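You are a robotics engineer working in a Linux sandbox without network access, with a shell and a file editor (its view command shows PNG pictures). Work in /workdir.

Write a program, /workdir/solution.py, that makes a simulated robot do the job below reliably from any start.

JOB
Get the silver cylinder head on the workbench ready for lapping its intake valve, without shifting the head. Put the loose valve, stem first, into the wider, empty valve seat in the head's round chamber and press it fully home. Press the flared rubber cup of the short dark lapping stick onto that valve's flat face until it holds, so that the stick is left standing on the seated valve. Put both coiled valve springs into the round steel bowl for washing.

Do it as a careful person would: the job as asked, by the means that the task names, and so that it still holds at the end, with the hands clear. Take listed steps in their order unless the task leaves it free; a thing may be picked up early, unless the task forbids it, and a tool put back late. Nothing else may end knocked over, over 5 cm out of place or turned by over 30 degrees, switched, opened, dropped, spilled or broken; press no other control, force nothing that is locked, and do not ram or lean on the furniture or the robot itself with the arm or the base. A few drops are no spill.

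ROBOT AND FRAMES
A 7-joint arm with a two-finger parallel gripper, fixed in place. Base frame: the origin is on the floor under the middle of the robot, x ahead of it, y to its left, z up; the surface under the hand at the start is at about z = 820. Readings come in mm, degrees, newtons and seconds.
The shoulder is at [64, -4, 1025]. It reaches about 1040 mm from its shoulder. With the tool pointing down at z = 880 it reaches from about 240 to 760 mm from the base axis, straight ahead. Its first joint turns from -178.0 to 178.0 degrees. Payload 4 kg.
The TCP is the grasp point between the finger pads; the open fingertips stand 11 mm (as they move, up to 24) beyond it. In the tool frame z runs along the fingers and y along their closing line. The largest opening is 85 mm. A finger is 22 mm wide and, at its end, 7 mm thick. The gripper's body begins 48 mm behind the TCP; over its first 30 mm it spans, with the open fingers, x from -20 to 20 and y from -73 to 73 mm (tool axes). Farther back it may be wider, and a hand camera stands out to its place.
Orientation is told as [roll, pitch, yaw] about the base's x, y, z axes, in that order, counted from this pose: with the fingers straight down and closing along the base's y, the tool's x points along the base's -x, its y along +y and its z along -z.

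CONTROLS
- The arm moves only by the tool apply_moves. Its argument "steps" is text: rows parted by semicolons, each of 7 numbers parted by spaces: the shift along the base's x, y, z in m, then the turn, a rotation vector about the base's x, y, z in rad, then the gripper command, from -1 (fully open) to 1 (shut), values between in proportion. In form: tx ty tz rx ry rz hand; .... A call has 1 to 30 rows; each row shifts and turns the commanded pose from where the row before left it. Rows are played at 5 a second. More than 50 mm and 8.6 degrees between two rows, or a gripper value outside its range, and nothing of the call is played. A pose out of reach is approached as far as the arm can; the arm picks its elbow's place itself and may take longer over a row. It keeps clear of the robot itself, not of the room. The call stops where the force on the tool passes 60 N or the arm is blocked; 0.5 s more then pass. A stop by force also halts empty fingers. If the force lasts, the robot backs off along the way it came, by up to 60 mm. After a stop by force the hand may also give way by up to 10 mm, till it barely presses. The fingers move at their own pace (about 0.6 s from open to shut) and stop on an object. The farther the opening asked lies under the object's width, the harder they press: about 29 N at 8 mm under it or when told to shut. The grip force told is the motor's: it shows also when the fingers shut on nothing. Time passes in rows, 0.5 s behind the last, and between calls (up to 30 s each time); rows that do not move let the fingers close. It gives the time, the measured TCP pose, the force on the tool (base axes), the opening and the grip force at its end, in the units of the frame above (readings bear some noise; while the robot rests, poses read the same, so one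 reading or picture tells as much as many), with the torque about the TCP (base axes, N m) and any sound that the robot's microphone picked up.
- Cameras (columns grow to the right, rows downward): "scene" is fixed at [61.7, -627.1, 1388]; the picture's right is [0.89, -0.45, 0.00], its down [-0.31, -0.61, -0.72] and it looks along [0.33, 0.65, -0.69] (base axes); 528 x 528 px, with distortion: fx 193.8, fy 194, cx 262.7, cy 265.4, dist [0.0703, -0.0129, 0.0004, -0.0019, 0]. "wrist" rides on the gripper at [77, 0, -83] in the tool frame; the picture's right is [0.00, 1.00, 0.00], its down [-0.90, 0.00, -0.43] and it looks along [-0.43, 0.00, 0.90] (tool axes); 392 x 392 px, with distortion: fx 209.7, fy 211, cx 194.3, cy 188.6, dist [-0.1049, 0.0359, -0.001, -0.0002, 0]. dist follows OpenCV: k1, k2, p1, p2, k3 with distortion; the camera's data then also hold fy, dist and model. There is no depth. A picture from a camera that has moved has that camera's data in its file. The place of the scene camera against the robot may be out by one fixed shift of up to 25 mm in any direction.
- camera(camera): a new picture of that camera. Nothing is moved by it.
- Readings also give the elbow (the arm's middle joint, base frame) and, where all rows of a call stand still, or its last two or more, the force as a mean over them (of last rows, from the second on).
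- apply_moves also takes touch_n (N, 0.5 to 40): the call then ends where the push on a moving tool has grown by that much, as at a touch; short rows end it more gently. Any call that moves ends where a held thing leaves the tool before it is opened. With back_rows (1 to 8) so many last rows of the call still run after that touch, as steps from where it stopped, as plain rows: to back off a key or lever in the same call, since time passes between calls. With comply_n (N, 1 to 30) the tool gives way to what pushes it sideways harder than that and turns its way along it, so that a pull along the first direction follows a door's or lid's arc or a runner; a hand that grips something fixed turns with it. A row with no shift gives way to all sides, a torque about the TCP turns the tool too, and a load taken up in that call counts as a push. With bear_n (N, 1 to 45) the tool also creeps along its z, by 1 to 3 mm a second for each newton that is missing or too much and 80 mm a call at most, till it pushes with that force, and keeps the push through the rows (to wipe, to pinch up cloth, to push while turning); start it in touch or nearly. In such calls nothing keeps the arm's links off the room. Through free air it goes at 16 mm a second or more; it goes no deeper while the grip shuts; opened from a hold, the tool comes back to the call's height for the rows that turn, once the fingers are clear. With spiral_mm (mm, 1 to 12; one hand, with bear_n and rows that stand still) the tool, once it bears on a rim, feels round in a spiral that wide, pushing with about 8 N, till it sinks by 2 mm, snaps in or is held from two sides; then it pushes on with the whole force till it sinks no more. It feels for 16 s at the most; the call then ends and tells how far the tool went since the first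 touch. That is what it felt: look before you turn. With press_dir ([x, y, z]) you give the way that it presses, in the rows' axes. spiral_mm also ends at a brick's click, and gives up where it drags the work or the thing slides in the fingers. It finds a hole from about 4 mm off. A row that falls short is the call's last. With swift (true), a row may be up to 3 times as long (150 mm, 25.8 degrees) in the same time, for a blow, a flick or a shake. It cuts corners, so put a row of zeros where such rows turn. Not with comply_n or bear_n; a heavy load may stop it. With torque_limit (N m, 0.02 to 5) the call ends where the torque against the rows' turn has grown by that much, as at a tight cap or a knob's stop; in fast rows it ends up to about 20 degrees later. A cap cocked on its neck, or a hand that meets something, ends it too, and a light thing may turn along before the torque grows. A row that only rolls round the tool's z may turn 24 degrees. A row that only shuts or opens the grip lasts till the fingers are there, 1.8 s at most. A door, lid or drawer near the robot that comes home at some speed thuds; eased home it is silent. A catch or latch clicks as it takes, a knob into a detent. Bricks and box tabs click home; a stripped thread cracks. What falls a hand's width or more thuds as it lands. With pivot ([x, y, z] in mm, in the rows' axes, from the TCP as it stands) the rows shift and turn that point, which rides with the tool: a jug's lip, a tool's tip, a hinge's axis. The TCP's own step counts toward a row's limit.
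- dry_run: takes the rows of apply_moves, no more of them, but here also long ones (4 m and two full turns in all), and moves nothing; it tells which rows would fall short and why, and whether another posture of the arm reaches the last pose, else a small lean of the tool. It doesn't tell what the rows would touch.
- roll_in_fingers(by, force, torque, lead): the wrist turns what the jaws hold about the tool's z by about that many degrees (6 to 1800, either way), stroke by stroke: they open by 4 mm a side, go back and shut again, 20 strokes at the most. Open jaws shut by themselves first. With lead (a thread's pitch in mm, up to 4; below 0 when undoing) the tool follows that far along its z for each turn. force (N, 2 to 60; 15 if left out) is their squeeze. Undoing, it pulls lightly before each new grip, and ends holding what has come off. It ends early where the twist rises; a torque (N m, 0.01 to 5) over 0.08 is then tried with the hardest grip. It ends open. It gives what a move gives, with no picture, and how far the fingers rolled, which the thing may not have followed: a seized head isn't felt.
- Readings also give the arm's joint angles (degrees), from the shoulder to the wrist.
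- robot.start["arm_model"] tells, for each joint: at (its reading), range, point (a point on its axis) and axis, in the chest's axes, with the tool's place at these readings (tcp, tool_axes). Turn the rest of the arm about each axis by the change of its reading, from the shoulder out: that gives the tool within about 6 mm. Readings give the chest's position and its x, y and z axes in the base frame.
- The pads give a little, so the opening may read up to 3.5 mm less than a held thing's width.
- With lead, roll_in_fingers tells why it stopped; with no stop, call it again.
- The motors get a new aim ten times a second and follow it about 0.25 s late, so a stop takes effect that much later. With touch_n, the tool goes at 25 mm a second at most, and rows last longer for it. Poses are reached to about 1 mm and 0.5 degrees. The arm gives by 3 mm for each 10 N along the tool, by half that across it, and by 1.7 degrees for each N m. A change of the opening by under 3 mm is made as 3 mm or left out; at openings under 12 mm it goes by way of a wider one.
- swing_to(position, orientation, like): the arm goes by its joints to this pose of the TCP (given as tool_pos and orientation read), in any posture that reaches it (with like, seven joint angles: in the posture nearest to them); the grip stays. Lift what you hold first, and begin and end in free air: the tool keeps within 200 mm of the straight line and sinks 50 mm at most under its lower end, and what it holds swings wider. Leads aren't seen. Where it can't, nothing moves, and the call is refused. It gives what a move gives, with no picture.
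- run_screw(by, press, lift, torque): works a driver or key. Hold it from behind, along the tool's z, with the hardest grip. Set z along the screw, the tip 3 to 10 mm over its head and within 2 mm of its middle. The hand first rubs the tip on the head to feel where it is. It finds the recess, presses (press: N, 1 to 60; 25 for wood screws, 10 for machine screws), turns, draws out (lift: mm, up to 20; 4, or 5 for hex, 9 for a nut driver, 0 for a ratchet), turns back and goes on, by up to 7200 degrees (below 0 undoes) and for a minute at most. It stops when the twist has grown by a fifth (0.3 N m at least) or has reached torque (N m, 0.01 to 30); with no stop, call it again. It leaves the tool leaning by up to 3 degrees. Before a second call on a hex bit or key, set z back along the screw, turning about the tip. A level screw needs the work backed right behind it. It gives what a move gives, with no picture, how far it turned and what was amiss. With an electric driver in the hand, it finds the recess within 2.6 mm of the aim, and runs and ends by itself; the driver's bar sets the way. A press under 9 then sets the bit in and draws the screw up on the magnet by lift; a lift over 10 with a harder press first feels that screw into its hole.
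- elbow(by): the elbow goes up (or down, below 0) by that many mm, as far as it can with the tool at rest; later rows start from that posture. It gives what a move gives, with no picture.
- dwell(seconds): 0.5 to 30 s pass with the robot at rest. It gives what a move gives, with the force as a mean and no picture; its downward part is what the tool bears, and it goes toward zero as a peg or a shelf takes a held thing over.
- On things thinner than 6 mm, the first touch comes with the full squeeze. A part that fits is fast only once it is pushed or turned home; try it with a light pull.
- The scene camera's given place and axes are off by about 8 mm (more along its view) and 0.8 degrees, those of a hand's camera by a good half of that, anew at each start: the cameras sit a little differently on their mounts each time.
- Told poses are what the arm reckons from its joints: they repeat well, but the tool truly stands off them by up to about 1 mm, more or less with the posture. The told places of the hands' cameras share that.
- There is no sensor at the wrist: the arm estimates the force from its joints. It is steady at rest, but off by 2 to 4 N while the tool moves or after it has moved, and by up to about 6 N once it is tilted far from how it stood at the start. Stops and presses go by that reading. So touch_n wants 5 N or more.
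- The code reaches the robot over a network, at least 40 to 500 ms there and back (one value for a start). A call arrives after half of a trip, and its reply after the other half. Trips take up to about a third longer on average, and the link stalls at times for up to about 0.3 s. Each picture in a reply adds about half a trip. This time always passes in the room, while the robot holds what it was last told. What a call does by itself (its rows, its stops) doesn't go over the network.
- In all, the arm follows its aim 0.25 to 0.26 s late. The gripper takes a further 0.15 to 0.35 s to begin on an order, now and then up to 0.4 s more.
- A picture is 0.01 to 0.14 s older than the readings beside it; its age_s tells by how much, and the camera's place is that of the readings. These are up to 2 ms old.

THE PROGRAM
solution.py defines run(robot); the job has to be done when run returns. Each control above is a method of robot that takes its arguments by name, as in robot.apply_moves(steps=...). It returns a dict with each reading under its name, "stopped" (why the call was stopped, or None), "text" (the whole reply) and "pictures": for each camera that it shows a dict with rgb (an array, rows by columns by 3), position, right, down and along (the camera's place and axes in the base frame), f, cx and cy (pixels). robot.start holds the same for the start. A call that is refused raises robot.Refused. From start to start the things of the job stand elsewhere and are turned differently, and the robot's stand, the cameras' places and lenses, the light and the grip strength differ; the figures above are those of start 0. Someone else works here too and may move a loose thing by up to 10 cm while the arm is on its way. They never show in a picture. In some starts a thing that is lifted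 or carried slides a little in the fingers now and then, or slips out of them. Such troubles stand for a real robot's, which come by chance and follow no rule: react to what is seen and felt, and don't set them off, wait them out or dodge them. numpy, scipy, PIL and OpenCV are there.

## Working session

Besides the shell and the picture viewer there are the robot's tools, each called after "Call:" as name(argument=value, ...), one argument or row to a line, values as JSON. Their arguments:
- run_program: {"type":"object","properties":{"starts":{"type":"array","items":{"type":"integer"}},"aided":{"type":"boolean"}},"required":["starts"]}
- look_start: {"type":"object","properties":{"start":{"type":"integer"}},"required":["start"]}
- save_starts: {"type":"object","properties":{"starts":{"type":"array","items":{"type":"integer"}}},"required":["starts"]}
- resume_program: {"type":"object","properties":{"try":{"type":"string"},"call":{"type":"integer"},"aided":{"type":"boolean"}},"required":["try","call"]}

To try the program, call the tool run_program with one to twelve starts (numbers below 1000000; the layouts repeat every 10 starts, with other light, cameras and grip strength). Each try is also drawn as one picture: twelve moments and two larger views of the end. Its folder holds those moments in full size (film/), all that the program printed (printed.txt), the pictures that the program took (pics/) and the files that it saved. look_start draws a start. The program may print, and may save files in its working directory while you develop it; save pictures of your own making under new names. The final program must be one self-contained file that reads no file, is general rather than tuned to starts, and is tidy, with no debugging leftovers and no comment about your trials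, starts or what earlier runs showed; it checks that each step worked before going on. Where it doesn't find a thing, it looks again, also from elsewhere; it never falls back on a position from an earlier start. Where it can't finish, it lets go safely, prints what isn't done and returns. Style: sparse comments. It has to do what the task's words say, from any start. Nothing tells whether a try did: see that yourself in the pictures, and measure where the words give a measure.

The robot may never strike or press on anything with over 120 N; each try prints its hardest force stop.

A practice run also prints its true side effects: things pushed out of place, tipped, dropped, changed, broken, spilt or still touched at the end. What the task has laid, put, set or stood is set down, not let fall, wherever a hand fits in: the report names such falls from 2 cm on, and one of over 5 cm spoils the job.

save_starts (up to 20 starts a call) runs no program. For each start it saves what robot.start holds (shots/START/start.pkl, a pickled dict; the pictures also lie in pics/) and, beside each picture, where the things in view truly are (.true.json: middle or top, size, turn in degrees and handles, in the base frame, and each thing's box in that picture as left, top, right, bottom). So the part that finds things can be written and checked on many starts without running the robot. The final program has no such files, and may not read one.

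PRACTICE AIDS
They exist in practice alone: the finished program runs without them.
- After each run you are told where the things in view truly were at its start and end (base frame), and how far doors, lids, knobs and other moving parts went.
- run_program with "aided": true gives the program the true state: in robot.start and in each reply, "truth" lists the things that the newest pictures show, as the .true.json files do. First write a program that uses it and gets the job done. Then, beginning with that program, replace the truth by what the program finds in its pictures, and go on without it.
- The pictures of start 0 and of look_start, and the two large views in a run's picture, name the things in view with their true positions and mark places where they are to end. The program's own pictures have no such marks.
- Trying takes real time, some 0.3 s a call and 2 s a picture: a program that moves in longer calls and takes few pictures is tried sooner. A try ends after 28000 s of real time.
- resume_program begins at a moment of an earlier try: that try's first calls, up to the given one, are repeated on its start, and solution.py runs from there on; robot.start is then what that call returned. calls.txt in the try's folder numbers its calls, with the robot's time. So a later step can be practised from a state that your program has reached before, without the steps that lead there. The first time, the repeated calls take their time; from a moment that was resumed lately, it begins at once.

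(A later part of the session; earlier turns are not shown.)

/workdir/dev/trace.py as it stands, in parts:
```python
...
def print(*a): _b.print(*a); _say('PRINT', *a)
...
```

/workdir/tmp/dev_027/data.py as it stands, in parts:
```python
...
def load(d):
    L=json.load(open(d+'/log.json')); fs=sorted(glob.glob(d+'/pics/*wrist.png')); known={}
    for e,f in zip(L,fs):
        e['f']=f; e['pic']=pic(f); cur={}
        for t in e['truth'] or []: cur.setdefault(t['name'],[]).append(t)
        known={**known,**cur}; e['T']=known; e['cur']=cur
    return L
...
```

```bash
cd /workdir; cat dev/build.sh; dev/build.sh; cp -r dev tmp/dev_030; cat dev/trace.py; cat dev/force.py; cat dev/edit.py; cat dev/off3.py; cat dev/groups.py; cat dev/digest.py; cat dev/show.py; ls runs | tail -30
```

```text
#!/bin/sh
cd /workdir; cat dev/p1_geometry.py dev/p2_vision.py dev/p3_motion.py dev/p4_job.py "$@" > solution.py; python3 -c "import ast;ast.parse(open('solution.py').read())"; python3 -m pyflakes solution.py 2>/dev/null | head; wc -l solution.py
1374 solution.py


# ======== development trace (not part of the final program)
import json as _json, time as _time, pickle as _pickle
np.set_printoptions(precision=2, suppress=True, linewidth=220)
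_S = dict(depth=0, truth={}, pics=[], t=0, stack=[], job=None, cpu=_time.process_time())
_NAMES = {'valve': 'intake valve', 'stick': 'lapping stick', 'spring': 'valve spring'}
def _f(v):
    if isinstance(v, Part):
        s = '%s/%s %s %.2f' % (v.kind, 'S' if v.standing else 'L%d' % v.rest.pitch, np.r_[v.middle, wrap(v.x[2])].round(1), v.score)
        ts = _S['truth'].get(_NAMES[v.kind])
        if ts: s += ' err%s' % min((v.middle - t['centre'] for t in ts), key=np.linalg.norm).round(1)
        return '<' + s + '>'
    if isinstance(v, View): return 'V%d' % getattr(v, 'n', -1)
    if isinstance(v, np.ndarray) and v.shape == (3, 3):
        return 'R(%.0f,%.1f)' % (wrap(yaw_of(v)), -np.degrees(np.arctan2(v[2, 0], -v[2, 2])))
    if isinstance(v, (list, tuple)): return '[' + ', '.join(_f(a) for a in v[:3 if v and isinstance(v[0], Part) else 6]) + ']'
    if isinstance(v, (float, np.floating)): return '%.2f' % v
    return str(v)
import builtins as _b
def _say(*a):
    with open('trace.txt', 'a') as f: f.write('%6.1f ' % _S['t'] + ' ' * _S['depth'] + ' '.join(_f(x) for x in a) + '\n')
def print(*a): _b.print(*a); _say('PRINT', *a)
def _wrapm(cls, name, pre=True, post=None):
    f = getattr(cls, name)
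    @functools.wraps(f)
    def g(self, *a, **k):
        if pre: _say(name, *a)
        _S['depth'] += 1; _S['stack'].append(name)
        try: r = f(self, *a, **k)
        finally: _S['depth'] -= 1; _S['stack'].pop()
        if r is not None or post: _say(' =', name, *([] if pre else a), '->', r, *(post(self, *a) if post else ()))
        return r
    setattr(cls, name, g)
_take = Arm.take
def _take2(self, r):
    _S['t'] = r['t']; _S['reply'] = r
    if _S['job']: _S['elbow'] = min(_S.get('elbow', 9999), r['elbow'][2]); _S['roll'] = max(_S.get('roll', 0), *np.abs(r['joint angles'][::2]))
    if _S['job'] and ('heard' in r['text'] or 'reach' in r['text'] or (r['stopped'] and 'as much as was asked' not in r['stopped'])):
        _say('!!', r['tool_pos'], r['ft_force'], r['finger_gap'], [l[:110] for l in r['text'].split('\n') if not l.startswith(('t:', 'tool_pos', 'orient', 'ft_', 'finger', 'gripper_f', 'joint', 'elbow', 'chest', 'truth'))])
    _take(self, r)
Arm.take = _take2
def _view(self):
    r = self.robot.camera(camera='wrist'); pic = r['pictures']['wrist']; cur = {}
    for t in r.get('truth') or []: cur.setdefault(t['name'], []).append(t)
    _S['truth'].update(cur)
    v = View(pic, self.p, self.R, self.gap, self.camera); v.n = len(_S['pics']) + 1
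    _S['pics'].append(dict(n=v.n, tag='/'.join(_S['stack']), p=self.p.tolist(), R=self.R.tolist(), gap=self.gap, t=_S['t'], q=_S['reply']['joint angles'], truth=r.get('truth'), fix=self.camera.fix.tolist(),
        held=None if not self.held else [self.held.part.kind] + self.held.x.tolist(), head=None if self.bench.head is None else self.bench.head.tolist(),
        place=self.camera.place.tolist(), axes=self.camera.axes.tolist(), res=(np.array(pic['position']) - self.p - self.R @ self.camera.place).tolist()))
    _json.dump(_S['pics'], open('log.json', 'w'))
    if v.n > _S.get('limit', 130): raise _Enough
    return v
Arm.view = _view
def _held_err(self, *a):
    job = _S['job']; ts = _S['truth'].get(_NAMES[self.part.kind]); top, axis = self.pose(); v = a[0][-1]
    mid = v.p + v.R @ (top + axis * self.body.length / 2)
    return [self.x] + ([] if not ts else ['err', mid - ts[0]['centre'], 'tilt', ts[0]['tilt'], np.degrees(np.arccos(-(v.R @ axis)[2]))])
for _n in ('find_head', 'seat_valve', 'stand_stick', 'wash_springs', 'fetch', 'nudge', 'inspect', 'on_head', 'grasp', 'put_aside', 'line_up', 'find_guide', 'press_valve', 'lower_into_bowl', 'look_into_bowl'):
    _wrapm(Job, _n)
_uw = Arm.unwind
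def _uw2(self):
    _say('unwind', self.joints, self.elbow, self.p); _uw(self); _say(' unwound', self.joints)
Arm.unwind = _uw2
for _n in ('candidates', 'rough_bowls', 'bowl_in', 'seat_is_filled', 'stick_stands', 'refit_head', 'sweep'):
    _wrapm(Job, _n, False)
_wrapm(Job, 'calibrate', False, lambda s, *a: [s.bench.head, s.arm.camera.fix])
_wrapm(Job, 'find_tray', False, lambda s, *a: [s.bench.tray])
_wrapm(Job, 'set_down', True)
_wrapm(Held, 'measure', False, _held_err)
_wrapm(Part, 'fit', False) if False else None
_wrapm(Arm, 'sink', False, lambda s, *a: [s.p, _S['reply']['ft_force']])
_wrapm(Arm, 'feel', False, lambda s, *a: [s.p, _S['reply']['ft_force']])
_wrapm(Arm, 'press', False, lambda s, *a: [s.p, _S['reply']['ft_force']])
_wrapm(Arm, 'grip', False, lambda s, *a: [s.gap, s.p, s.R])
_fit = Part.fit
def _fit2(self, views, *a):
    r = _fit(self, views, *a)
    if _S['stack'][-1] in ('grasp', 'stick_stands'): _say('fit', views, self)
    return r
Part.fit = _fit2
_init = Job.__init__
def _init2(self, robot):
    _init(self, robot); _S['job'] = self
Job.__init__ = _init2
_run = run
class _Enough(Exception): pass
def run(robot):
    try: _run(robot)
    except _Enough: print('GAVE UP (picture limit)')
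    print('cpu', round(_time.process_time() - _S['cpu']), 'pics', len(_S['pics']), 'elbow', _S['elbow'], 'roll', _S['roll'])


# ======== development: drops made on purpose, to practise the recovery
_DROPS = dict(valve=1, stick=1, spring=1)
_S['limit'] = 150
_play = Arm.play
def _play2(self, rows, **options):
    if 'rng' not in _S: _S['rng'] = np.random.default_rng(int(self.robot.start['pictures']['wrist']['rgb'].astype(np.int64).sum()) + 1); _S['todo'] = dict(_DROPS)
    kind = self.held and self.held.part.kind
    if kind and _S['todo'].get(kind) and not options and np.linalg.norm(np.array(rows)[:, :3], axis=1).sum() > 0.1:
        _S['todo'][kind] -= 1
        n = int(_S['rng'].uniform(0.05, 1) * len(rows))
        hand = [1.0] * n + [0.0] * 3 + [1.0] * 5
        rows = (list(rows[:n]) + [STILL] * 8)
        for i in range(0, len(rows), 30):
            r = self.robot.apply_moves(steps=';'.join(' '.join('%.6f' % v for v in (*a, h)) for a, h in list(zip(rows, hand))[i:i + 30]))
        _say('FORCED DROP', kind, r['tool_pos'])
        self.take(self.robot.dwell(seconds=1))
        return
    _play(self, rows, **options)
Arm.play = _play2
class F:
    def __init__(s,p): s.p='/workdir/dev/'+p; s.s=open(s.p).read()
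    def rep(s,a,b):
        assert s.s.count(a)==1,(s.s.count(a),a)
        s.s=s.s.replace(a,b); open(s.p,'w').write(s.s); return s
    def between(s,a,b,new):
        assert s.s.count(a)==1,(s.s.count(a),a)
        i=s.s.index(a); j=s.s.index(b,i+len(a)); s.s=s.s[:i]+new+s.s[j:]; open(s.p,'w').write(s.s); return s
G,V,M,J,T=[F(p) for p in('p1_geometry.py','p2_vision.py','p3_motion.py','p4_job.py','trace.py')]
exec(open('/workdir/dev/off2.py').read())
exec(open('/workdir/dev/p3_motion.py').read()+open('/workdir/dev/p4_job.py').read())
import glob
def views_of(run):
    """Views of a traced run, by their numbers."""
    run=run if '/' in run else '/workdir/runs/'+run
    L=json.load(open(run+'/log.json')); fs=sorted(glob.glob(run+'/pics/*wrist.png'),key=lambda f:int(f.split('/')[-1].split('_')[0]))
    fs=fs[len(fs)-len(L):] if len(fs)>len(L) else fs
    cam=mkcam(L[-1]['fix']); cam.place=np.array(L[-1]['place']); cam.axes=np.array(L[-1]['axes']); out={}; known={}
    for e,f in zip(L,fs):
        w=pic(f); v=View(w,np.array(e['p']),np.array(e['R']),e['gap'],cam); v.raw=w['rgb']; v.tag=e['tag']; v.e=e; v.n=e['n']; v.f_=f; cur={}
        for t in e['truth'] or []: cur.setdefault(t['name'],[]).append(t)
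        known={**known,**cur}; e['T']=known; e['cur']=cur; out[e['n']]=v
    return out
exec(open('/workdir/dev/off3.py').read())
import re,os,pickle
cal2=json.load(open('/workdir/tmp/cal2.json'))
NAMES={'valve':'intake valve','stick':'lapping stick','spring':'valve spring'}
def load_run(run):
    """job, views, groups [(ids, near, tag)]"""
    Vs=views_of(run); job=Job.__new__(Job); b=job.bench=Bench([0,0,3000]); L=list(Vs.values())
    if run in cal2: L[0].camera.fix=np.array(cal2[run]['fix']); b.head=np.array(cal2[run]['head'])
    else: b.head=np.array(L[10].e['head'])
    b.z=b.head[2]-90; job.arm=types.SimpleNamespace(held=None,camera=L[0].camera)
    T={}
    for v in L[:12]: T={**v.e['T'],**T}
    b.bowl=np.r_[T['steel wash bowl'][0]['centre'][:2],b.z+59,0]
    t=T['steel valve tray'][0]; b.tray=np.r_[t['centre'][:2],b.z+44,t['yaw']]
    groups={}
    for l in open('/workdir/runs/'+run+'/trace.txt'):
        m=re.search(r'candidates (\w+) \[([V\d, ]+)\] (\[[^\]]*\] )?->',l) or re.search(r'(?:GROUP|AGAIN) (\w+) \[([V\d, ]+)\]( \[[^\]]*\])?',l)
        if m:
            ids=tuple(int(a[1:]) for a in m[2].split(', '))
            if max(ids)>len(Vs) or any(Vs[i].e['held'] for i in ids): continue
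            groups[ids]=None if not m[3] else np.array(m[3].strip('[] ').split(),float)[:3]
    return job,Vs,groups
def truths(views,kind):
    ts=[]
    for v in views[::-1]:
        for t in v.e['cur'].get(NAMES[kind],[]):
            if all(np.linalg.norm(np.subtract(t['centre'],o['centre']))>8 for o in ts): ts.append(t)
    return ts
TRACED=sorted(os.path.basename(r) for r in glob.glob('/workdir/runs/0*') if os.path.exists(r+'/trace.txt') and os.path.basename(r)>'019')
import sys,glob,re
# one line a run: counts of the things that show trouble
for d in sorted(glob.glob('/workdir/runs/'+sys.argv[1]+'*')):
    t=open(d+'/trace.txt').read(); n=lambda p:len(re.findall(p,t))
    sc=re.findall(r'  grasp <(\w+)/\S+ \[[^\]]*\] (-?[\d.]+)',t); hv=re.findall(r'fit \[V\d+\] <\w+/\S+ \[[^\]]*\] (-?[\d.]+)',t)
    print(d.split('/')[-1][4:],'insp',n(r' inspect \w'),'sweep',n('= sweep'),'unw',n(' unwind '),'peck',n('= sink 10'),'lineup',n(r' line_up \['),'meas',n('= measure'),'bowl',n(r' look_into_bowl\n'),'gF',n('= grasp -> False'),'|',' '.join(k[:2]+s for k,s in sc),'| hover',' '.join(hv),'|',re.search(r'calibrate.*-> (\w+) (\[[^\]]*\])',t)[2])
import json,sys,glob,cv2,numpy as np
# show.py cols size run:n,n,n-m run:tagword ...
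cols,size=int(sys.argv[1]),int(sys.argv[2]); ims=[]
for a in sys.argv[3:]:
    run,sel=a.split(':')
    for d in sorted(glob.glob('/workdir/runs/'+run)):
        L=json.load(open(d+'/log.json')); fs=sorted(glob.glob(d+'/pics/*wrist.png'),key=lambda f:int(f.split('/')[-1].split('_')[0])); fs=fs[len(fs)-len(L):]; ns=[]
        for s in sel.split(','):
            if s[0].isdigit(): r=s.split('-'); ns+=range(int(r[0]),int(r[-1])+1)
            else: ns+=[e['n'] for e in L if e['tag'].endswith(s)]
        for n in ns:
            if n>len(L): continue
            i=cv2.resize(cv2.imread(fs[n-1]),(size,size),interpolation=cv2.INTER_CUBIC); cv2.putText(i,'%s V%d %s'%(d.split('start')[-1],n,L[n-1]['tag'].split('/')[-1]),(3,14),0,0.45,(0,255,255),1); ims.append(i)
while len(ims)%cols: ims.append(np.zeros_like(ims[0]))
cv2.imwrite('/workdir/tmp/a.png',np.vstack([np.hstack(ims[i:i+cols]) for i in range(0,len(ims),cols)]))
028_start162
028_start163
028_start164
028_start165
028_start166
028_start167
028_start168
028_start169
029_start161
029_start170
029_start171
029_start172
029_start173
029_start174
029_start175
029_start176
029_start177
029_start178
029_start179
029_start183
030_start173
030_start210
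030_start211
030_start212
030_start213
030_start214
030_start215
030_start216
030_start217
030_start219
```

```bash
cd /workdir; for s in 211 212; do echo == $s; grep -n "FORCED" runs/030_start$s/trace.txt | head -3; awk '/FORCED/{f=1} f' runs/030_start$s/trace.txt | cut -c1-260 | head -42; done
```

```text
== 211
40: 149.8   FORCED DROP valve [608.70, 179.10, 955.50]
 149.8   FORCED DROP valve [608.70, 179.10, 955.50]
 157.2 PRINT seat_valve: the valve slipped out of the fingers
 157.2 unwind [ 11.1  51.4  -7.2  45.   -3.   95.5 -35.9] [383.00, 57.90, 1288.00] [608.7 179.1 955.4]
 162.9  unwound [  2.7   8.3 -17.4  88.9   3.   65.2  -1.7]
 162.9 seat_valve
 166.6    = refit_head [V19] -> [533.3  278.06 910.14  44.83]
 166.6   = seat_is_filled -> False
 166.6  fetch valve
 166.6   inspect valve [608.7 179.1 955.4]
 176.4     = candidates valve [V20, V21] [608.7  179.1  839.87] -> [<valve/S [764.3 299.7 853.9   0. ] -0.12 err[319.3   6.7  26.9]>, <valve/L-8 [662.3  39.1 829.3 -37.2] -0.14 err[ 217.3 -253.9    2.3]>, <valve/L-8 [669.   71.3 827.3 -37. ] -0.25 err[ 224.  -
 176.4    = inspect -> []
 208.5   on_head valve [V22, V23, V24, V25, V26, V27]
 208.5    = on_head -> []
 208.5    = candidates valve [V22, V23, V24, V25, V26, V27] -> [<valve/L-8 [446.  292.7 827.3 -86.1] -0.04 err[ 1.  -0.3  0.3]>, <valve/L-8 [ 408.7 -324.2  827.3  -47.6] -0.15 err[ -36.3 -617.2    0.3]>, <valve/S [288.2 -33.4 853.9   0. ] -0.17 err[-156.8 -326
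 208.5   inspect valve [445.96 292.69 827.3 ]
 229.6     = candidates valve [V28, V29] [445.96 292.69 839.87] -> [<valve/L-8 [420.6 337.9 827.3 136.5] -0.07 err[-24.4  44.9   0.3]>, <valve/L-8 [319.7 459.7 827.3 114.6] -0.09 err[-125.3  166.7    0.3]>, <valve/S [306.8 459.7 853.9   0. ] -0.22 err[-138.2  
 229.6    = inspect -> []
 229.6    = candidates valve [V1, V2, V3, V4, V9, V10] -> [<valve/L-8 [688.2 189.3 827.3  23.9] 0.37 err[ 243.2 -103.7    0.3]>, <valve/L-8 [ 448.8 -170.5  827.3  -39.7] -0.05 err[   3.8 -463.5    0.3]>, <valve/L-8 [ 476.1 -321.8  827.3  145.9] -0.05 err[  31.
 229.6   inspect valve [688.24 189.35 827.3 ]
 250.0     = candidates valve [V30, V31] [688.24 189.35 839.87] -> [<valve/S [765.8 299.9 853.9   0. ] -0.07 err[320.8   6.9  26.9]>, <valve/L-8 [ 630.9   75.6  827.3 -133.8] -0.20 err[ 185.9 -217.4    0.3]>, <valve/L-8 [625.7 122.1 827.3 133.4] -0.23 err[ 180
 250.0    = inspect -> []
 250.0   inspect valve [ 448.83 -170.54  827.3 ]
 263.5     = candidates valve [V32, V33] [ 448.83 -170.54  839.87] -> [<valve/L-8 [ 355.9 -307.7  827.3  -42.7] -0.06 err[ -89.1 -600.7    0.3]>, <valve/L-8 [ 297.3 -211.8  827.3  -38.8] -0.20 err[-147.7 -504.8    0.3]>, <valve/L-8 [ 367.2 -267.1  827.3  141.9
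 263.5    = inspect -> []
 279.6    = sweep 460 -18 [40, 13, -14, -41] -> [V34, V35, V36]
 279.6    = candidates valve [V34, V35, V36] -> [<valve/L-8 [ 411.  -270.9  827.3  -42.8] 0.27 err[ -34.  -563.9    0.3]>, <valve/L-8 [ 475.8 -322.1  827.3  146.1] -0.06 err[  30.8 -615.1    0.3]>, <valve/S [ 375.2 -473.7  853.9    0. ] -0.09 err[ -69.8 -766.7
 279.6   inspect valve [ 411.01 -270.86  827.3 ]
 298.4     = candidates valve [V37, V38] [ 411.01 -270.86  839.87] -> [<valve/L-8 [ 271.1 -259.   827.3  -38.5] -0.17 err[-173.9 -552.     0.3]>, <valve/L-8 [ 320.  -378.6  827.3  -41.5] -0.20 err[-125.  -671.6    0.3]>, <valve/L-8 [ 366.8 -303.5  827.3  -38.2
 298.4    = inspect -> []
 298.4   inspect valve [ 475.79 -322.1   827.3 ]
 312.7     = candidates valve [V39, V40] [ 475.79 -322.1   839.87] -> [<valve/L-8 [ 366.9 -415.3  827.3  -41.3] -0.17 err[ -78.1 -708.3    0.3]>, <valve/L-8 [ 430.  -465.   827.3  144.1] -0.19 err[ -15.  -758.     0.3]>, <valve/L-8 [ 415.2 -341.   827.3  -38.2
 312.7    = inspect -> []
 332.7    = sweep 560 -42 [-45, -20, 5, 30, 55] -> [V41, V42, V43, V44]
 332.7    = candidates valve [V41, V42, V43, V44] -> [<valve/S [ 455.6 -497.7  853.9    0. ] -0.06 err[  10.6 -790.7   26.9]>, <valve/S [292.5 532.9 853.9   0. ] -0.08 err[-152.5  239.9   26.9]>, <valve/L-8 [ 629.4   75.7  827.3 -133.5] -0.08 err[ 184.4 -217.3
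 332.7   inspect valve [ 455.6  -497.73  853.87]
 352.9     = candidates valve [V45, V46] [ 455.6  -497.73  839.87] -> [<valve/L-8 [ 308.3 -396.6  827.3  -37. ] -0.09 err[-136.7 -689.6    0.3]>, <valve/L-8 [ 386.4 -331.2  827.3  -38.2] -0.14 err[ -58.6 -624.2    0.3]>, <valve/L-8 [ 305.4 -511.1  827.3  143.4
 352.9    = inspect -> []
 352.9   inspect valve [292.5  532.91 853.87]
 352.9    unwind [132.7 -19.9 151.7 100.5  59.1  57.4 -96.6] [167.70, -91.00, 1420.90] [ 450.6 -366.1 1045.4]
 365.9     unwound [-53.9   8.6 -16.1  88.5   3.1  65.1  -2.6]
 379.6     = candidates valve [V47, V48] [292.5  532.91 839.87] -> [<valve/L-8 [224.5 523.3 827.3 -45.4] -0.18 err[-220.5  230.3    0.3]>, <valve/L-8 [299.1 462.5 827.3 138. ] -0.19 err[-145.9  169.5    0.3]>, <valve/L-8 [308.  476.  827.3 115.2] -0.21 err[-13
 379.6    = inspect -> []
== 212
24: 106.4   FORCED DROP valve [583.10, 210.50, 990.90]
 106.4   FORCED DROP valve [583.10, 210.50, 990.90]
 114.8 PRINT seat_valve: the valve slipped out of the fingers
 114.8 unwind [-10.3  50.3 -35.3  57.7  -9.5  85.1 -78.4] [375.00, -64.00, 1296.00] [583.1 210.5 990.9]
 121.2  unwound [  3.4   8.7 -21.3  88.7   3.9  65.5  -2.7]
 121.2 seat_valve
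 125.0    = refit_head [V15] -> [532.77 278.44 910.31  44.97]
 125.0   = seat_is_filled -> False
 125.0  fetch valve
 125.0   inspect valve [583.1 210.5 990.9]
 134.1     = candidates valve [V16, V17] [583.1  210.5  839.88] -> [<valve/L-8 [581.8 209.  827.3 171.1] 0.32 err[-1.2  1.  -0.7]>, <valve/S [760.9 300.5 853.9   0. ] -0.14 err[177.9  92.5  25.9]>, <valve/L-8 [658.7  38.4 829.3 -40.9] -0.15 err[  75.7 -169.6  
 134.1    = inspect -> [<valve/L-8 [581.8 209.  827.3 171.1] 0.32 err[-1.2  1.  -0.7]>]
 134.1   grasp <valve/L-8 [581.8 209.  827.3 171.1] 0.32 err[-1.2  1.  -0.7]>
 134.1   unwind [ 21.7  30.4  -8.7  67.   12.6  77.5 -58.7] [259.00, 74.20, 1387.80] [ 573.4  210.9 1044.5]
 141.8    unwound [  4.9   8.5 -20.2  88.7   3.9  65.5  -2.7]
 141.8   grasp <valve/L-8 [581.8 209.  827.3 171.1] 0.32 err[-1.2  1.  -0.7]>
 141.8   nudge <valve/L-8 [581.8 209.  827.3 171.1] 0.32 err[-1.2  1.  -0.7]>
 153.6     = feel [630.93 219.52 850.2 ] R(-69,-25.0) 8 5 -> False [630.6 219.5 850.1] [0.40, -1.30, 1.80]
 156.9     = feel [598.43 163.22 850.2 ] R(-69,-25.0) 9 5 -> False [598.1 164.2 850.3] [3.70, -0.40, 0.40]
 158.7   inspect valve [548.92 153.69 827.41]
 169.2     = candidates valve [V18, V19] [548.92 153.69 839.88] -> [<valve/L-8 [555.4 199.8 827.3 164.2] 0.30 err[-0.6  0.8  0.3]>, <valve/S [673.1  -6.6 855.9   0. ] -0.11 err[ 117.1 -205.6   28.9]>, <valve/L-8 [665.4  37.8 829.3 -35.5] -0.18 err[ 109.4 -161.
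 169.2    = inspect -> [<valve/L-8 [555.4 199.8 827.3 164.2] 0.30 err[-0.6  0.8  0.3]>]
 169.2   grasp <valve/L-8 [555.4 199.8 827.3 164.2] 0.30 err[-0.6  0.8  0.3]>
 169.2   unwind [ 16.2  23.2  -9.9  78.7  12.6  73.2 -60.4] [220.00, 41.10, 1412.00] [ 539.2  155.2 1044.2]
 176.3    unwound [  1.2   8.3 -19.2  89.1   3.4  64.9  -2. ]
 176.3   grasp <valve/L-8 [555.4 199.8 827.3 164.2] 0.30 err[-0.6  0.8  0.3]>
 176.3   nudge <valve/L-8 [555.4 199.8 827.3 164.2] 0.30 err[-0.6  0.8  0.3]>
 187.0     = feel [609.85 181.29 850.2 ] R(-99,-25.0) 8 5 -> False [609.8 181.5 850.1] [1.90, -1.00, 1.40]
 190.4     = feel [544.85 181.29 850.2 ] R(-99,-25.0) 9 5 -> False [544.7 181.  851.2] [0.80, -0.90, 1.20]
 192.1   inspect valve [490.3  199.55 828.31]
 200.6     = candidates valve [V20, V21] [490.3  199.55 839.88] -> [<valve/L-8 [ 438.3   50.8  827.3 -149. ] -0.18 err[ -67.7 -157.2    0.3]>, <valve/L-8 [ 639.4   65.9  829.3 -133. ] -0.20 err[ 133.4 -142.1    2.3]>, <valve/L-8 [373.7  33.6 827.3 161.4] -0.21
 200.6    = inspect -> []
 223.2   unwind [-153.3  -26.2 -124.   122.1  -80.    81.1  137.8] [224.00, 99.00, 1400.00] [ 485.5  165.  1004.9]
 232.5    unwound [  2.    8.5 -22.3  88.9   4.2  65.1  -2.8]
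 236.8   on_head valve [V22, V23, V24, V25, V26, V27]
 236.8    = on_head -> []
 236.8    = candidates valve [V22, V23, V24, V25, V26, V27] -> [<valve/L-8 [341.6 391.1 827.3 112.8] -0.14 err[-164.4  183.1    0.3]>, <valve/S [344.7 377.5 853.9   0. ] -0.19 err[-161.3  169.5   26.9]>]
 236.8   inspect valve [341.57 391.1  827.31]
 257.1     = candidates valve [V28, V29] [341.57 391.1  839.88] -> [<valve/L-8 [349.4 426.5 827.3 -66.6] -0.16 err[-156.6  218.5    0.3]>, <valve/L-8 [335.9 476.1 827.3 112.1] -0.19 err[-170.1  268.1    0.3]>, <valve/S [323.9 444.6 853.9   0. ] -0.20 err[-182.
 257.1    = inspect -> []
 257.1    = candidates valve [V1, V2, V3, V4, V9, V10] -> [<valve/L-8 [688.1 189.8 827.3  23.9] 0.37 err[182.1 -18.2   0.3]>, <valve/L-8 [ 449.3 -164.4  827.3  -39.9] -0.05 err[ -56.7 -372.4    0.3]>, <valve/L-8 [ 476.5 -313.9  827.3  146.3] -0.06 err[ -29.5 -
 257.1   inspect valve [688.11 189.76 827.31]
 279.5     = candidates valve [V30, V31] [688.11 189.76 839.88] -> [<valve/S [765.9 300.5 853.9   0. ] -0.10 err[259.9  92.5  26.9]>, <valve/L-8 [ 631.    74.7  827.3 -131.7] -0.20 err[ 125.  -133.3    0.3]>, <valve/L-8 [651.1  61.8 829.3 -40.7] -0.24 err[ 145
```

```bash
cd /workdir; python3 - <<'E'
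import json,glob
for s in (0,1,2,3,9):
    f=sorted(glob.glob(f'/workdir/shots/{s}/**/*scene*.true.json',recursive=True)+glob.glob(f'/workdir/shots/{s}/*.true.json'))
    print(s,f[:1])
    d=json.load(open(f[0]))
    d=d if isinstance(d,list) else d.get('things',d)
    for t in d: print('  ',t['name'],[round(x) for x in t.get('centre',t.get('middle',[0]))],[round(x) for x in t.get('size',[])],t.get('yaw'))
E
```

```text
0 ['/workdir/shots/0/pics/000_scene.true.json']
   intake valve [571, -403, 827] [25, 25, 68] 105.0
   valve spring [390, -620, 840] [22, 22, 36] 90.0
   steel wash bowl [309, -171, 850] [146, 142, 60] -26.0
   valve spring [378, -585, 840] [22, 22, 36] 130.0
   exhaust valve [523, -217, 867] [21, 21, 68] -180.0
   cylinder head [534, -235, 865] [152, 175, 90] -180.0
   wire brush [492, 9, 828] [259, 52, 17] 70.0
   oil can [280, 50, 913] [186, 78, 186] -110.0
   valve paste tube [620, -80, 829] [19, 39, 62] 115.0
   tube cap [628, -109, 830] [15, 14, 9] 115.0
1 ['/workdir/shots/1/pics/000_scene.true.json']
   intake valve [688, 190, 827] [25, 25, 68] 150.0
   valve spring [714, -92, 840] [22, 22, 36] 135.0
   steel wash bowl [393, 21, 850] [146, 142, 60] 74.0
   valve spring [681, -76, 840] [22, 22, 36] 175.0
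   exhaust valve [524, 287, 867] [21, 21, 68] -135.0
   cylinder head [544, 282, 865] [152, 175, 90] -135.0
   oil can [163, 304, 913] [186, 78, 186] -65.0
2 ['/workdir/shots/2/pics/000_scene.true.json']
   intake valve [688, 190, 827] [25, 25, 68] 150.0
   valve spring [714, -92, 840] [22, 22, 36] 135.0
   steel wash bowl [395, 109, 850] [146, 142, 60] -70.0
   valve spring [681, -76, 840] [22, 22, 36] 175.0
   exhaust valve [524, 287, 867] [21, 21, 68] -135.0
   cylinder head [544, 282, 865] [152, 175, 90] -135.0
   oil can [163, 304, 913] [186, 78, 186] -65.0
   spring retainer [629, -7, 826] [19, 19, 7] 135.0
   spring retainer [672, -7, 826] [19, 19, 7] 135.0
   tube cap [521, 437, 830] [15, 14, 9] 160.0
   steel valve tray [679, -42, 842] [240, 160, 45] 141.0
   wire brush [341, 424, 828] [259, 52, 17] 115.0
   valve paste tube [495, 452, 829] [19, 39, 62] 160.0
   lapping stick [764, 297, 853] [18, 18, 66] 135.0
3 ['/workdir/shots/3/pics/000_scene.true.json']
   intake valve [724, 225, 827] [25, 25, 68] 150.0
   valve spring [750, -57, 840] [22, 22, 36] 135.0
   steel wash bowl [441, 149, 850] [146, 142, 60] -130.0
   valve spring [716, -40, 840] [22, 22, 36] 175.0
   oil can [198, 340, 913] [186, 78, 186] -65.0
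   cylinder head [579, 317, 865] [152, 175, 90] -135.0
9 ['/workdir/shots/9/pics/000_scene.true.json']
   intake valve [688, 190, 827] [25, 25, 68] 150.0
   valve spring [714, -92, 840] [22, 22, 36] 135.0
   steel wash bowl [298, 114, 850] [146, 142, 60] -72.0
   valve spring [681, -76, 840] [22, 22, 36] 175.0
   spring retainer [629, -7, 826] [19, 19, 7] 135.0
   steel valve tray [679, -42, 842] [240, 160, 45] 141.0
   spring retainer [672, -7, 826] [19, 19, 7] 135.0
```

```bash
cd /workdir; for s in 219 173; do echo == $s; awk '/FORCED DROP stick/{f=1} f' runs/030_start$s/trace.txt | grep -v "unw\|refit\|find_tray" | cut -c1-200 | head -24; done; echo == 213; grep -n '!!\|PRINT\|put_aside\|nudge\|inspect \w' runs/030_start213/trace.txt | cut -c1-220 | grep -v "= inspect" | head -40
```

```text
== 219
 324.3   FORCED DROP stick [708.60, 300.40, 986.90]
 330.4 PRINT stand_stick: the stick slipped out of the fingers
 335.8 stand_stick
 335.8  fetch stick
 335.8   inspect stick [708.6 300.4 986.9]
 344.0     = candidates stick [V31, V32] [708.6  300.4  839.89] -> [<stick/L2 [674.4 364.7 827.2 -61.2] 0.34 err[ 1.4  1.7 -0.8]>, <stick/L2 [652.6 409.2 827.2 113.4] -0.15 err[-20.4  46.2  -0.8]>, <s
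 344.0    inspect stick [674.41 364.72 827.25] False
 354.9      = candidates stick [V33, V34] [674.41 364.72 839.89] -> [<stick/L2 [674.2 364.4 827.2 -60.8] 0.36 err[ 1.2  1.4 -0.8]>, <stick/L2 [ 714.9  340.3  827.2 -175.3] -0.18 err[ 41.9 -22.7  -0.8]
 354.9     = inspect -> [<stick/L2 [674.2 364.4 827.2 -60.8] 0.36 err[ 1.2  1.4 -0.8]>]
 354.9    = inspect -> [<stick/L2 [674.2 364.4 827.2 -60.8] 0.36 err[ 1.2  1.4 -0.8]>]
 354.9   grasp <stick/L2 [674.2 364.4 827.2 -60.8] 0.36 err[ 1.2  1.4 -0.8]>
 363.0   grasp <stick/L2 [674.2 364.4 827.2 -60.8] 0.36 err[ 1.2  1.4 -0.8]>
 363.0   nudge <stick/L2 [674.2 364.4 827.2 -60.8] 0.36 err[ 1.2  1.4 -0.8]>
 363.0 PRINT stand_stick: no clear way there
 365.2 stand_stick
 365.2  fetch stick
 365.2   inspect stick [708.6 300.4 986.9]
 373.9     = candidates stick [V35, V36] [708.6  300.4  839.89] -> [<stick/L2 [674.  364.6 827.2 -61.2] 0.35 err[ 1.   1.6 -0.8]>, <stick/L2 [654.1 409.7 827.2 108.7] -0.16 err[-18.9  46.7  -0.8]>, <s
 373.9    inspect stick [674.02 364.59 827.25] False
 384.8      = candidates stick [V37, V38] [674.02 364.59 839.89] -> [<stick/L2 [674.  364.3 827.2 -60.9] 0.35 err[ 1.   1.3 -0.8]>, <stick/L2 [525.8 445.3 827.2 -35.8] -0.16 err[-147.2   82.3   -0.8]>
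 384.8     = inspect -> [<stick/L2 [674.  364.3 827.2 -60.9] 0.35 err[ 1.   1.3 -0.8]>]
 384.8    = inspect -> [<stick/L2 [674.  364.3 827.2 -60.9] 0.35 err[ 1.   1.3 -0.8]>]
 384.8   grasp <stick/L2 [674.  364.3 827.2 -60.9] 0.35 err[ 1.   1.3 -0.8]>
 392.6   grasp <stick/L2 [674.  364.3 827.2 -60.9] 0.35 err[ 1.   1.3 -0.8]>
== 173
 393.8   FORCED DROP stick [715.20, 336.60, 990.10]
 400.2 PRINT stand_stick: the stick slipped out of the fingers
 405.3 stand_stick
 405.3  fetch stick
 405.3   inspect stick [715.2 336.6 990.1]
 414.3     = candidates stick [V41, V42] [715.2  336.6  840.01] -> [<stick/L2 [ 745.9  363.8  827.4 -135.9] 0.38 err[-0.1  0.8 -0.6]>, <stick/L2 [738.9 319.6 827.4 121.1] -0.01 err[ -7.1 -43.4  -0.6]>
 414.3    = inspect -> [<stick/L2 [ 745.9  363.8  827.4 -135.9] 0.38 err[-0.1  0.8 -0.6]>]
 414.3   grasp <stick/L2 [ 745.9  363.8  827.4 -135.9] 0.38 err[-0.1  0.8 -0.6]>
 424.0    fit [V43] <stick/L2 [ 746.6  362.9  827.4 -136.2] 0.00 err[ 0.6 -0.1 -0.6]>
 426.0     = grip 32.00 -> None 31.60 [759.8 377.8 897.6] R(44,25.1)
 429.9     = feel [761.37 377.13 850.38] R(44,25.0) 8 5 -> False [761.5 377.3 850. ] [-0.50, -1.00, -0.80]
 433.1     = grip 0 -> None 12.00 [761.9 377.3 847.1] R(44,25.4)
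 434.6    !! [761.70, 377.20, 886.20] [-1.60, 0.00, -1.90] 0.00 [stopped in row 5: the held thing left the tool; the commanded pose is now the measured one]
 434.6 PRINT stand_stick: the stick slipped out of the fingers
 445.6 stand_stick
 445.6  fetch stick
 445.6   inspect stick [761.7 377.2 886.2]
 454.9     = candidates stick [V44, V45] [761.7  377.2  840.01] -> [<stick/L2 [ 746.7  364.1  827.4 -135. ] 0.38 err[ 0.7  1.1 -0.6]>, <stick/L2 [702.6 357.3 827.4 -30.3] -0.05 err[-43.4  -5.7  -0.6]>
 454.9    = inspect -> [<stick/L2 [ 746.7  364.1  827.4 -135. ] 0.38 err[ 0.7  1.1 -0.6]>]
 454.9   grasp <stick/L2 [ 746.7  364.1  827.4 -135. ] 0.38 err[ 0.7  1.1 -0.6]>
 464.1    fit [V46] <stick/L2 [ 747.4  363.3  827.4 -135.5] -0.00 err[ 1.4  0.3 -0.6]>
 466.1     = grip 32.00 -> None 31.60 [760.7 377.7 896.8] R(45,25.0)
 471.3     = feel [762.   377.66 850.38] R(45,25.0) 8 5 -> False [762.6 377.7 849.7] [-1.10, -0.70, 0.40]
 477.4     = grip 0 -> None 12.00 [761.6 377.5 848. ] R(44,25.1)
== 213
14:  67.3   inspect valve [723.69 224.96 827.9 ]
25: 112.1 PRINT seat_valve: the valve slipped out of the fingers
32: 121.2   inspect valve [657.  222.7 951.9]
41: 145.8   put_aside
46: 159.1   inspect valve [577.84 144.88 849.27]
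77: 269.1   inspect stick [799.27 332.64 853.47]
88: 314.2 PRINT stand_stick: the stick slipped out of the fingers
93: 318.6   inspect stick [689.9 339.  994.1]
102: 344.2   put_aside
107: 360.9   inspect stick [470.52 423.37 848.09]
116: 393.6   put_aside
121: 405.5   inspect stick [290.74 391.34 845.69]
129: 428.7   inspect stick [303.23 412.58 827.82]
137: 452.7   inspect stick [303.15 412.73 827.82]
150: 503.8   !! [578.50, 284.50, 966.50] [-0.70, -1.90, 1.00] 12.00 [heard: snap, stopped in row 10: the force on the tool changed by as much as was asked; the commanded pose now lies on the r]
163: 531.8   inspect spring [750.05 -56.52 840.47]
172: 576.1   inspect spring [716.79 -40.71 840.47]
184: 616.7 PRINT wash_springs: the spring slipped out of the fingers
193: 629.5   inspect spring [748.  -58.1 920.6]
214: 685.3   inspect spring [750.41 -56.61 840.47]
237: 750.0 PRINT All done.
238: 750.0 PRINT cpu 113 pics 71 elbow 1178.80 roll 174.00
```

```bash
cd /workdir; sed -n 88,146p runs/030_start213/trace.txt | cut -c1-190; awk '/FORCED DROP stick/{f=1} f' runs/030_start173/trace.txt | grep "grasp <\|PRINT\|nudge\|put_aside" | cut -c1-150 | head -30
```

```text
 314.2 PRINT stand_stick: the stick slipped out of the fingers
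 314.2 unwind [ 16.9  47.8 -29.1  51.4  25.   65.2 -11.6] [357.70, 84.10, 1310.10] [689.9 339.  994.1]
 318.6  unwound [ 10.1   8.1 -20.3  89.2   3.3  64.9  -1.7]
 318.6 stand_stick
 318.6  fetch stick
 318.6   inspect stick [689.9 339.  994.1]
 326.7     = candidates stick [V30, V31] [689.9  339.   840.47] -> [<stick/L2 [698.3 404.6 827.8 -98.4] 0.34 err[ 1.3  0.6 -0.2]>, <stick/L2 [708.1 350.8 827.8 120.1] -0.05 err[ 11.1 -53.2  
 326.7    = inspect -> [<stick/L2 [698.3 404.6 827.8 -98.4] 0.34 err[ 1.3  0.6 -0.2]>]
 326.7   grasp <stick/L2 [698.3 404.6 827.8 -98.4] 0.34 err[ 1.3  0.6 -0.2]>
 333.9    fit [V32] <stick/L2 [698.1 404.4 827.8 -98. ] 0.07 err[ 1.1  0.4 -0.2]>
 335.6     = grip 32.00 -> None 32.40 [701.4 424.3 898. ] R(-98,-25.0)
 339.2     = feel [700.92 424.68 850.84] R(-98,-25.0) 8 5 -> False [701.4 425.  851.3] [-0.10, -1.60, 0.00]
 342.2     = grip 0 -> None 12.40 [700.6 424.9 848.1] R(-98,-25.0)
 344.2    = grasp -> True
 344.2   put_aside
 352.3    set_down [470.52 423.37 848.09] R(108,-25.0) 27.40
 354.3      = feel [470.52 423.37 856.09] R(108,-25.0) 7 5 -> False [470.8 423.3 856.9] [1.70, -1.10, 2.90]
 356.9      = feel [470.52 423.37 845.09] R(108,-25.0) 5 1.20 -> False [471.4 423.9 847.6] [0.00, -1.70, 5.00]
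 359.1      = grip 27.40 -> None 28.10 [471.4 424.  847.7] R(108,-25.2)
 360.9   inspect stick [470.52 423.37 848.09]
 373.0     = candidates stick [V33, V34] [470.52 423.37 840.47] -> [<stick/L2 [467.  444.2 827.8 109. ] 0.32 err[ 1.   0.2 -0.2]>, <stick/L2 [ 482.4  482.1  827.8 -153.2] -0.02 err[16.4 38.1
 373.0    = inspect -> [<stick/L2 [467.  444.2 827.8 109. ] 0.32 err[ 1.   0.2 -0.2]>]
 373.0   grasp <stick/L2 [467.  444.2 827.8 109. ] 0.32 err[ 1.   0.2 -0.2]>
 381.9    fit [V35] <stick/L2 [467.1 444.3 827.8 109.5] 0.12 err[ 1.1  0.3 -0.2]>
 383.5     = grip 32.00 -> None 31.50 [474.9 421.1 896.2] R(-71,-0.2)
 387.1     = feel [475.31 421.07 848.41] R(-71,-0.0) 8 5 -> False [475.6 420.  847.8] [0.90, 0.50, 2.10]
 391.6     = grip 0 -> None 12.00 [475.  421.4 845.7] R(-70,0.2)
 393.6    = grasp -> True
 393.6   put_aside
 397.0    set_down [290.74 391.34 845.69] R(-120,0.2) 27.00
 399.0      = feel [290.74 391.34 853.69] R(-120,0.2) 7 5 -> False [290.5 391.5 852.7] [-0.10, -0.70, 1.50]
 401.4      = feel [290.74 391.34 842.69] R(-120,0.2) 5 1.20 -> False [290.6 391.6 845.5] [-0.30, -0.80, 5.60]
 403.7      = grip 27.00 -> None 26.90 [290.6 391.5 845.5] R(-120,0.4)
 405.5   inspect stick [290.74 391.34 845.69]
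 415.1     = candidates stick [V36, V37] [290.74 391.34 840.47] -> [<stick/L2 [303.2 412.6 827.8  60.1] 0.34 err[ 0.2 -0.4  0.8]>, <stick/L2 [ 343.3  440.6  827.8 -176.6] -0.08 err[40.3 27.6
 415.1    = inspect -> [<stick/L2 [303.2 412.6 827.8  60.1] 0.34 err[ 0.2 -0.4  0.8]>]
 415.1   grasp <stick/L2 [303.2 412.6 827.8  60.1] 0.34 err[ 0.2 -0.4  0.8]>
 422.2    fit [V38] <stick/L2 [302.7 413.1 827.8  59.4] 0.26 err[-0.3  0.1  0.8]>
 423.8     = grip 32.00 -> None 32.00 [288.5 388.4 898.1] R(-120,-27.1)
 427.1     = feel [287.86 387.91 850.82] R(-121,-27.0) 8 5 -> True [288.7 387.5 866.2] [-0.30, -1.20, 0.40]
 428.7    = grasp -> False
 428.7   inspect stick [303.23 412.58 827.82]
 438.3     = candidates stick [V39, V40] [303.23 412.58 840.47] -> [<stick/L2 [303.2 412.7 827.8  60.3] 0.36 err[ 0.2 -0.3  0.8]>, <stick/L2 [338.2 541.  827.8 103.2] -0.04 err[ 35.2 128.   
 438.3    = inspect -> [<stick/L2 [303.2 412.7 827.8  60.3] 0.36 err[ 0.2 -0.3  0.8]>]
 438.3   grasp <stick/L2 [303.2 412.7 827.8  60.3] 0.36 err[ 0.2 -0.3  0.8]>
 445.2    fit [V41] <stick/L2 [302.8 412.8 827.8  59.4] 0.21 err[-0.2 -0.2  0.8]>
 446.8     = grip 32.00 -> None 32.40 [289.3 386.5 898.7] R(-120,-26.9)
 451.1     = feel [287.94 387.64 850.82] R(-121,-27.0) 8 5 -> True [287.8 387.5 872.3] [0.90, -1.10, 0.30]
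 452.7    = grasp -> False
 452.7   inspect stick [303.15 412.73 827.82]
 461.0     = candidates stick [V42, V43] [303.15 412.73 840.47] -> [<stick/L2 [303.1 412.7 827.8  60.2] 0.29 err[ 0.1 -0.3  0.8]>, <stick/L2 [338.  541.  827.8 104.1] -0.04 err[ 35.  128.   
 461.0    = inspect -> [<stick/L2 [303.1 412.7 827.8  60.2] 0.29 err[ 0.1 -0.3  0.8]>]
 461.0   grasp <stick/L2 [303.1 412.7 827.8  60.2] 0.29 err[ 0.1 -0.3  0.8]>
 468.0    fit [V44] <stick/L2 [302.8 413.3 827.8  59.3] 0.25 err[-0.2  0.3  0.8]>
 469.6     = grip 32.00 -> None 32.00 [289.  387.5 898.2] R(-120,-26.8)
 475.7     = feel [287.91 388.15 850.82] R(-121,-27.0) 8 5 -> False [288.2 387.6 850.7] [3.30, -0.80, 4.10]
 481.3     = grip 0 -> None 12.00 [283.4 389.1 846.9] R(-121,-28.0)
 483.3    = grasp -> True
 483.3  line_up [ -0.58 -13.13  -8.5 ]
 400.2 PRINT stand_stick: the stick slipped out of the fingers
 414.3   grasp <stick/L2 [ 745.9  363.8  827.4 -135.9] 0.38 err[-0.1  0.8 -0.6]>
 434.6 PRINT stand_stick: the stick slipped out of the fingers
 454.9   grasp <stick/L2 [ 746.7  364.1  827.4 -135. ] 0.38 err[ 0.7  1.1 -0.6]>
 479.6   put_aside
 483.1 PRINT stand_stick: the stick slipped out of the fingers
 512.4   grasp <stick/L2 [673.8 299.4 827.4  45.8] 0.07 err[-0.2  0.4 -0.6]>
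 520.2   grasp <stick/L2 [673.8 299.4 827.4  45.8] 0.07 err[-0.2  0.4 -0.6]>
 520.2   nudge <stick/L2 [673.8 299.4 827.4  45.8] 0.07 err[-0.2  0.4 -0.6]>
 520.2 PRINT stand_stick: no clear way there
 544.5   grasp <stick/L2 [673.7 299.3 827.4  45.9] 0.07 err[-0.3  0.3 -0.6]>
 552.3   grasp <stick/L2 [673.7 299.3 827.4  45.9] 0.07 err[-0.3  0.3 -0.6]>
 552.3   nudge <stick/L2 [673.7 299.3 827.4  45.9] 0.07 err[-0.3  0.3 -0.6]>
 552.3 PRINT stand_stick: no clear way there
 577.3   grasp <stick/L2 [673.8 299.5 827.4  45.9] 0.07 err[-0.2  0.5 -0.6]>
 585.2   grasp <stick/L2 [673.8 299.5 827.4  45.9] 0.07 err[-0.2  0.5 -0.6]>
 585.2   nudge <stick/L2 [673.8 299.5 827.4  45.9] 0.07 err[-0.2  0.5 -0.6]>
 585.2 PRINT stand_stick: no clear way there
 609.7   grasp <stick/L2 [673.9 299.2 827.4  45.8] 0.06 err[-0.1  0.2 -0.6]>
 618.0   grasp <stick/L2 [673.9 299.2 827.4  45.8] 0.06 err[-0.1  0.2 -0.6]>
 618.0   nudge <stick/L2 [673.9 299.2 827.4  45.8] 0.06 err[-0.1  0.2 -0.6]>
 618.0 PRINT stand_stick: no clear way there
 653.6   grasp <spring/S [716.4 -40.3 840.    0. ] 0.47 err[ 0.4 -0.3  0. ]>
 683.4 PRINT wash_springs: the spring slipped out of the fingers
 801.4   grasp <spring/S [749.7 -56.5 840.    0. ] 0.47 err[-0.3  0.5  0. ]>
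 845.1 PRINT Not done: standing the stick on the valve
 845.1 PRINT cpu 142 pics 88 elbow 1176.00 roll 158.40
```

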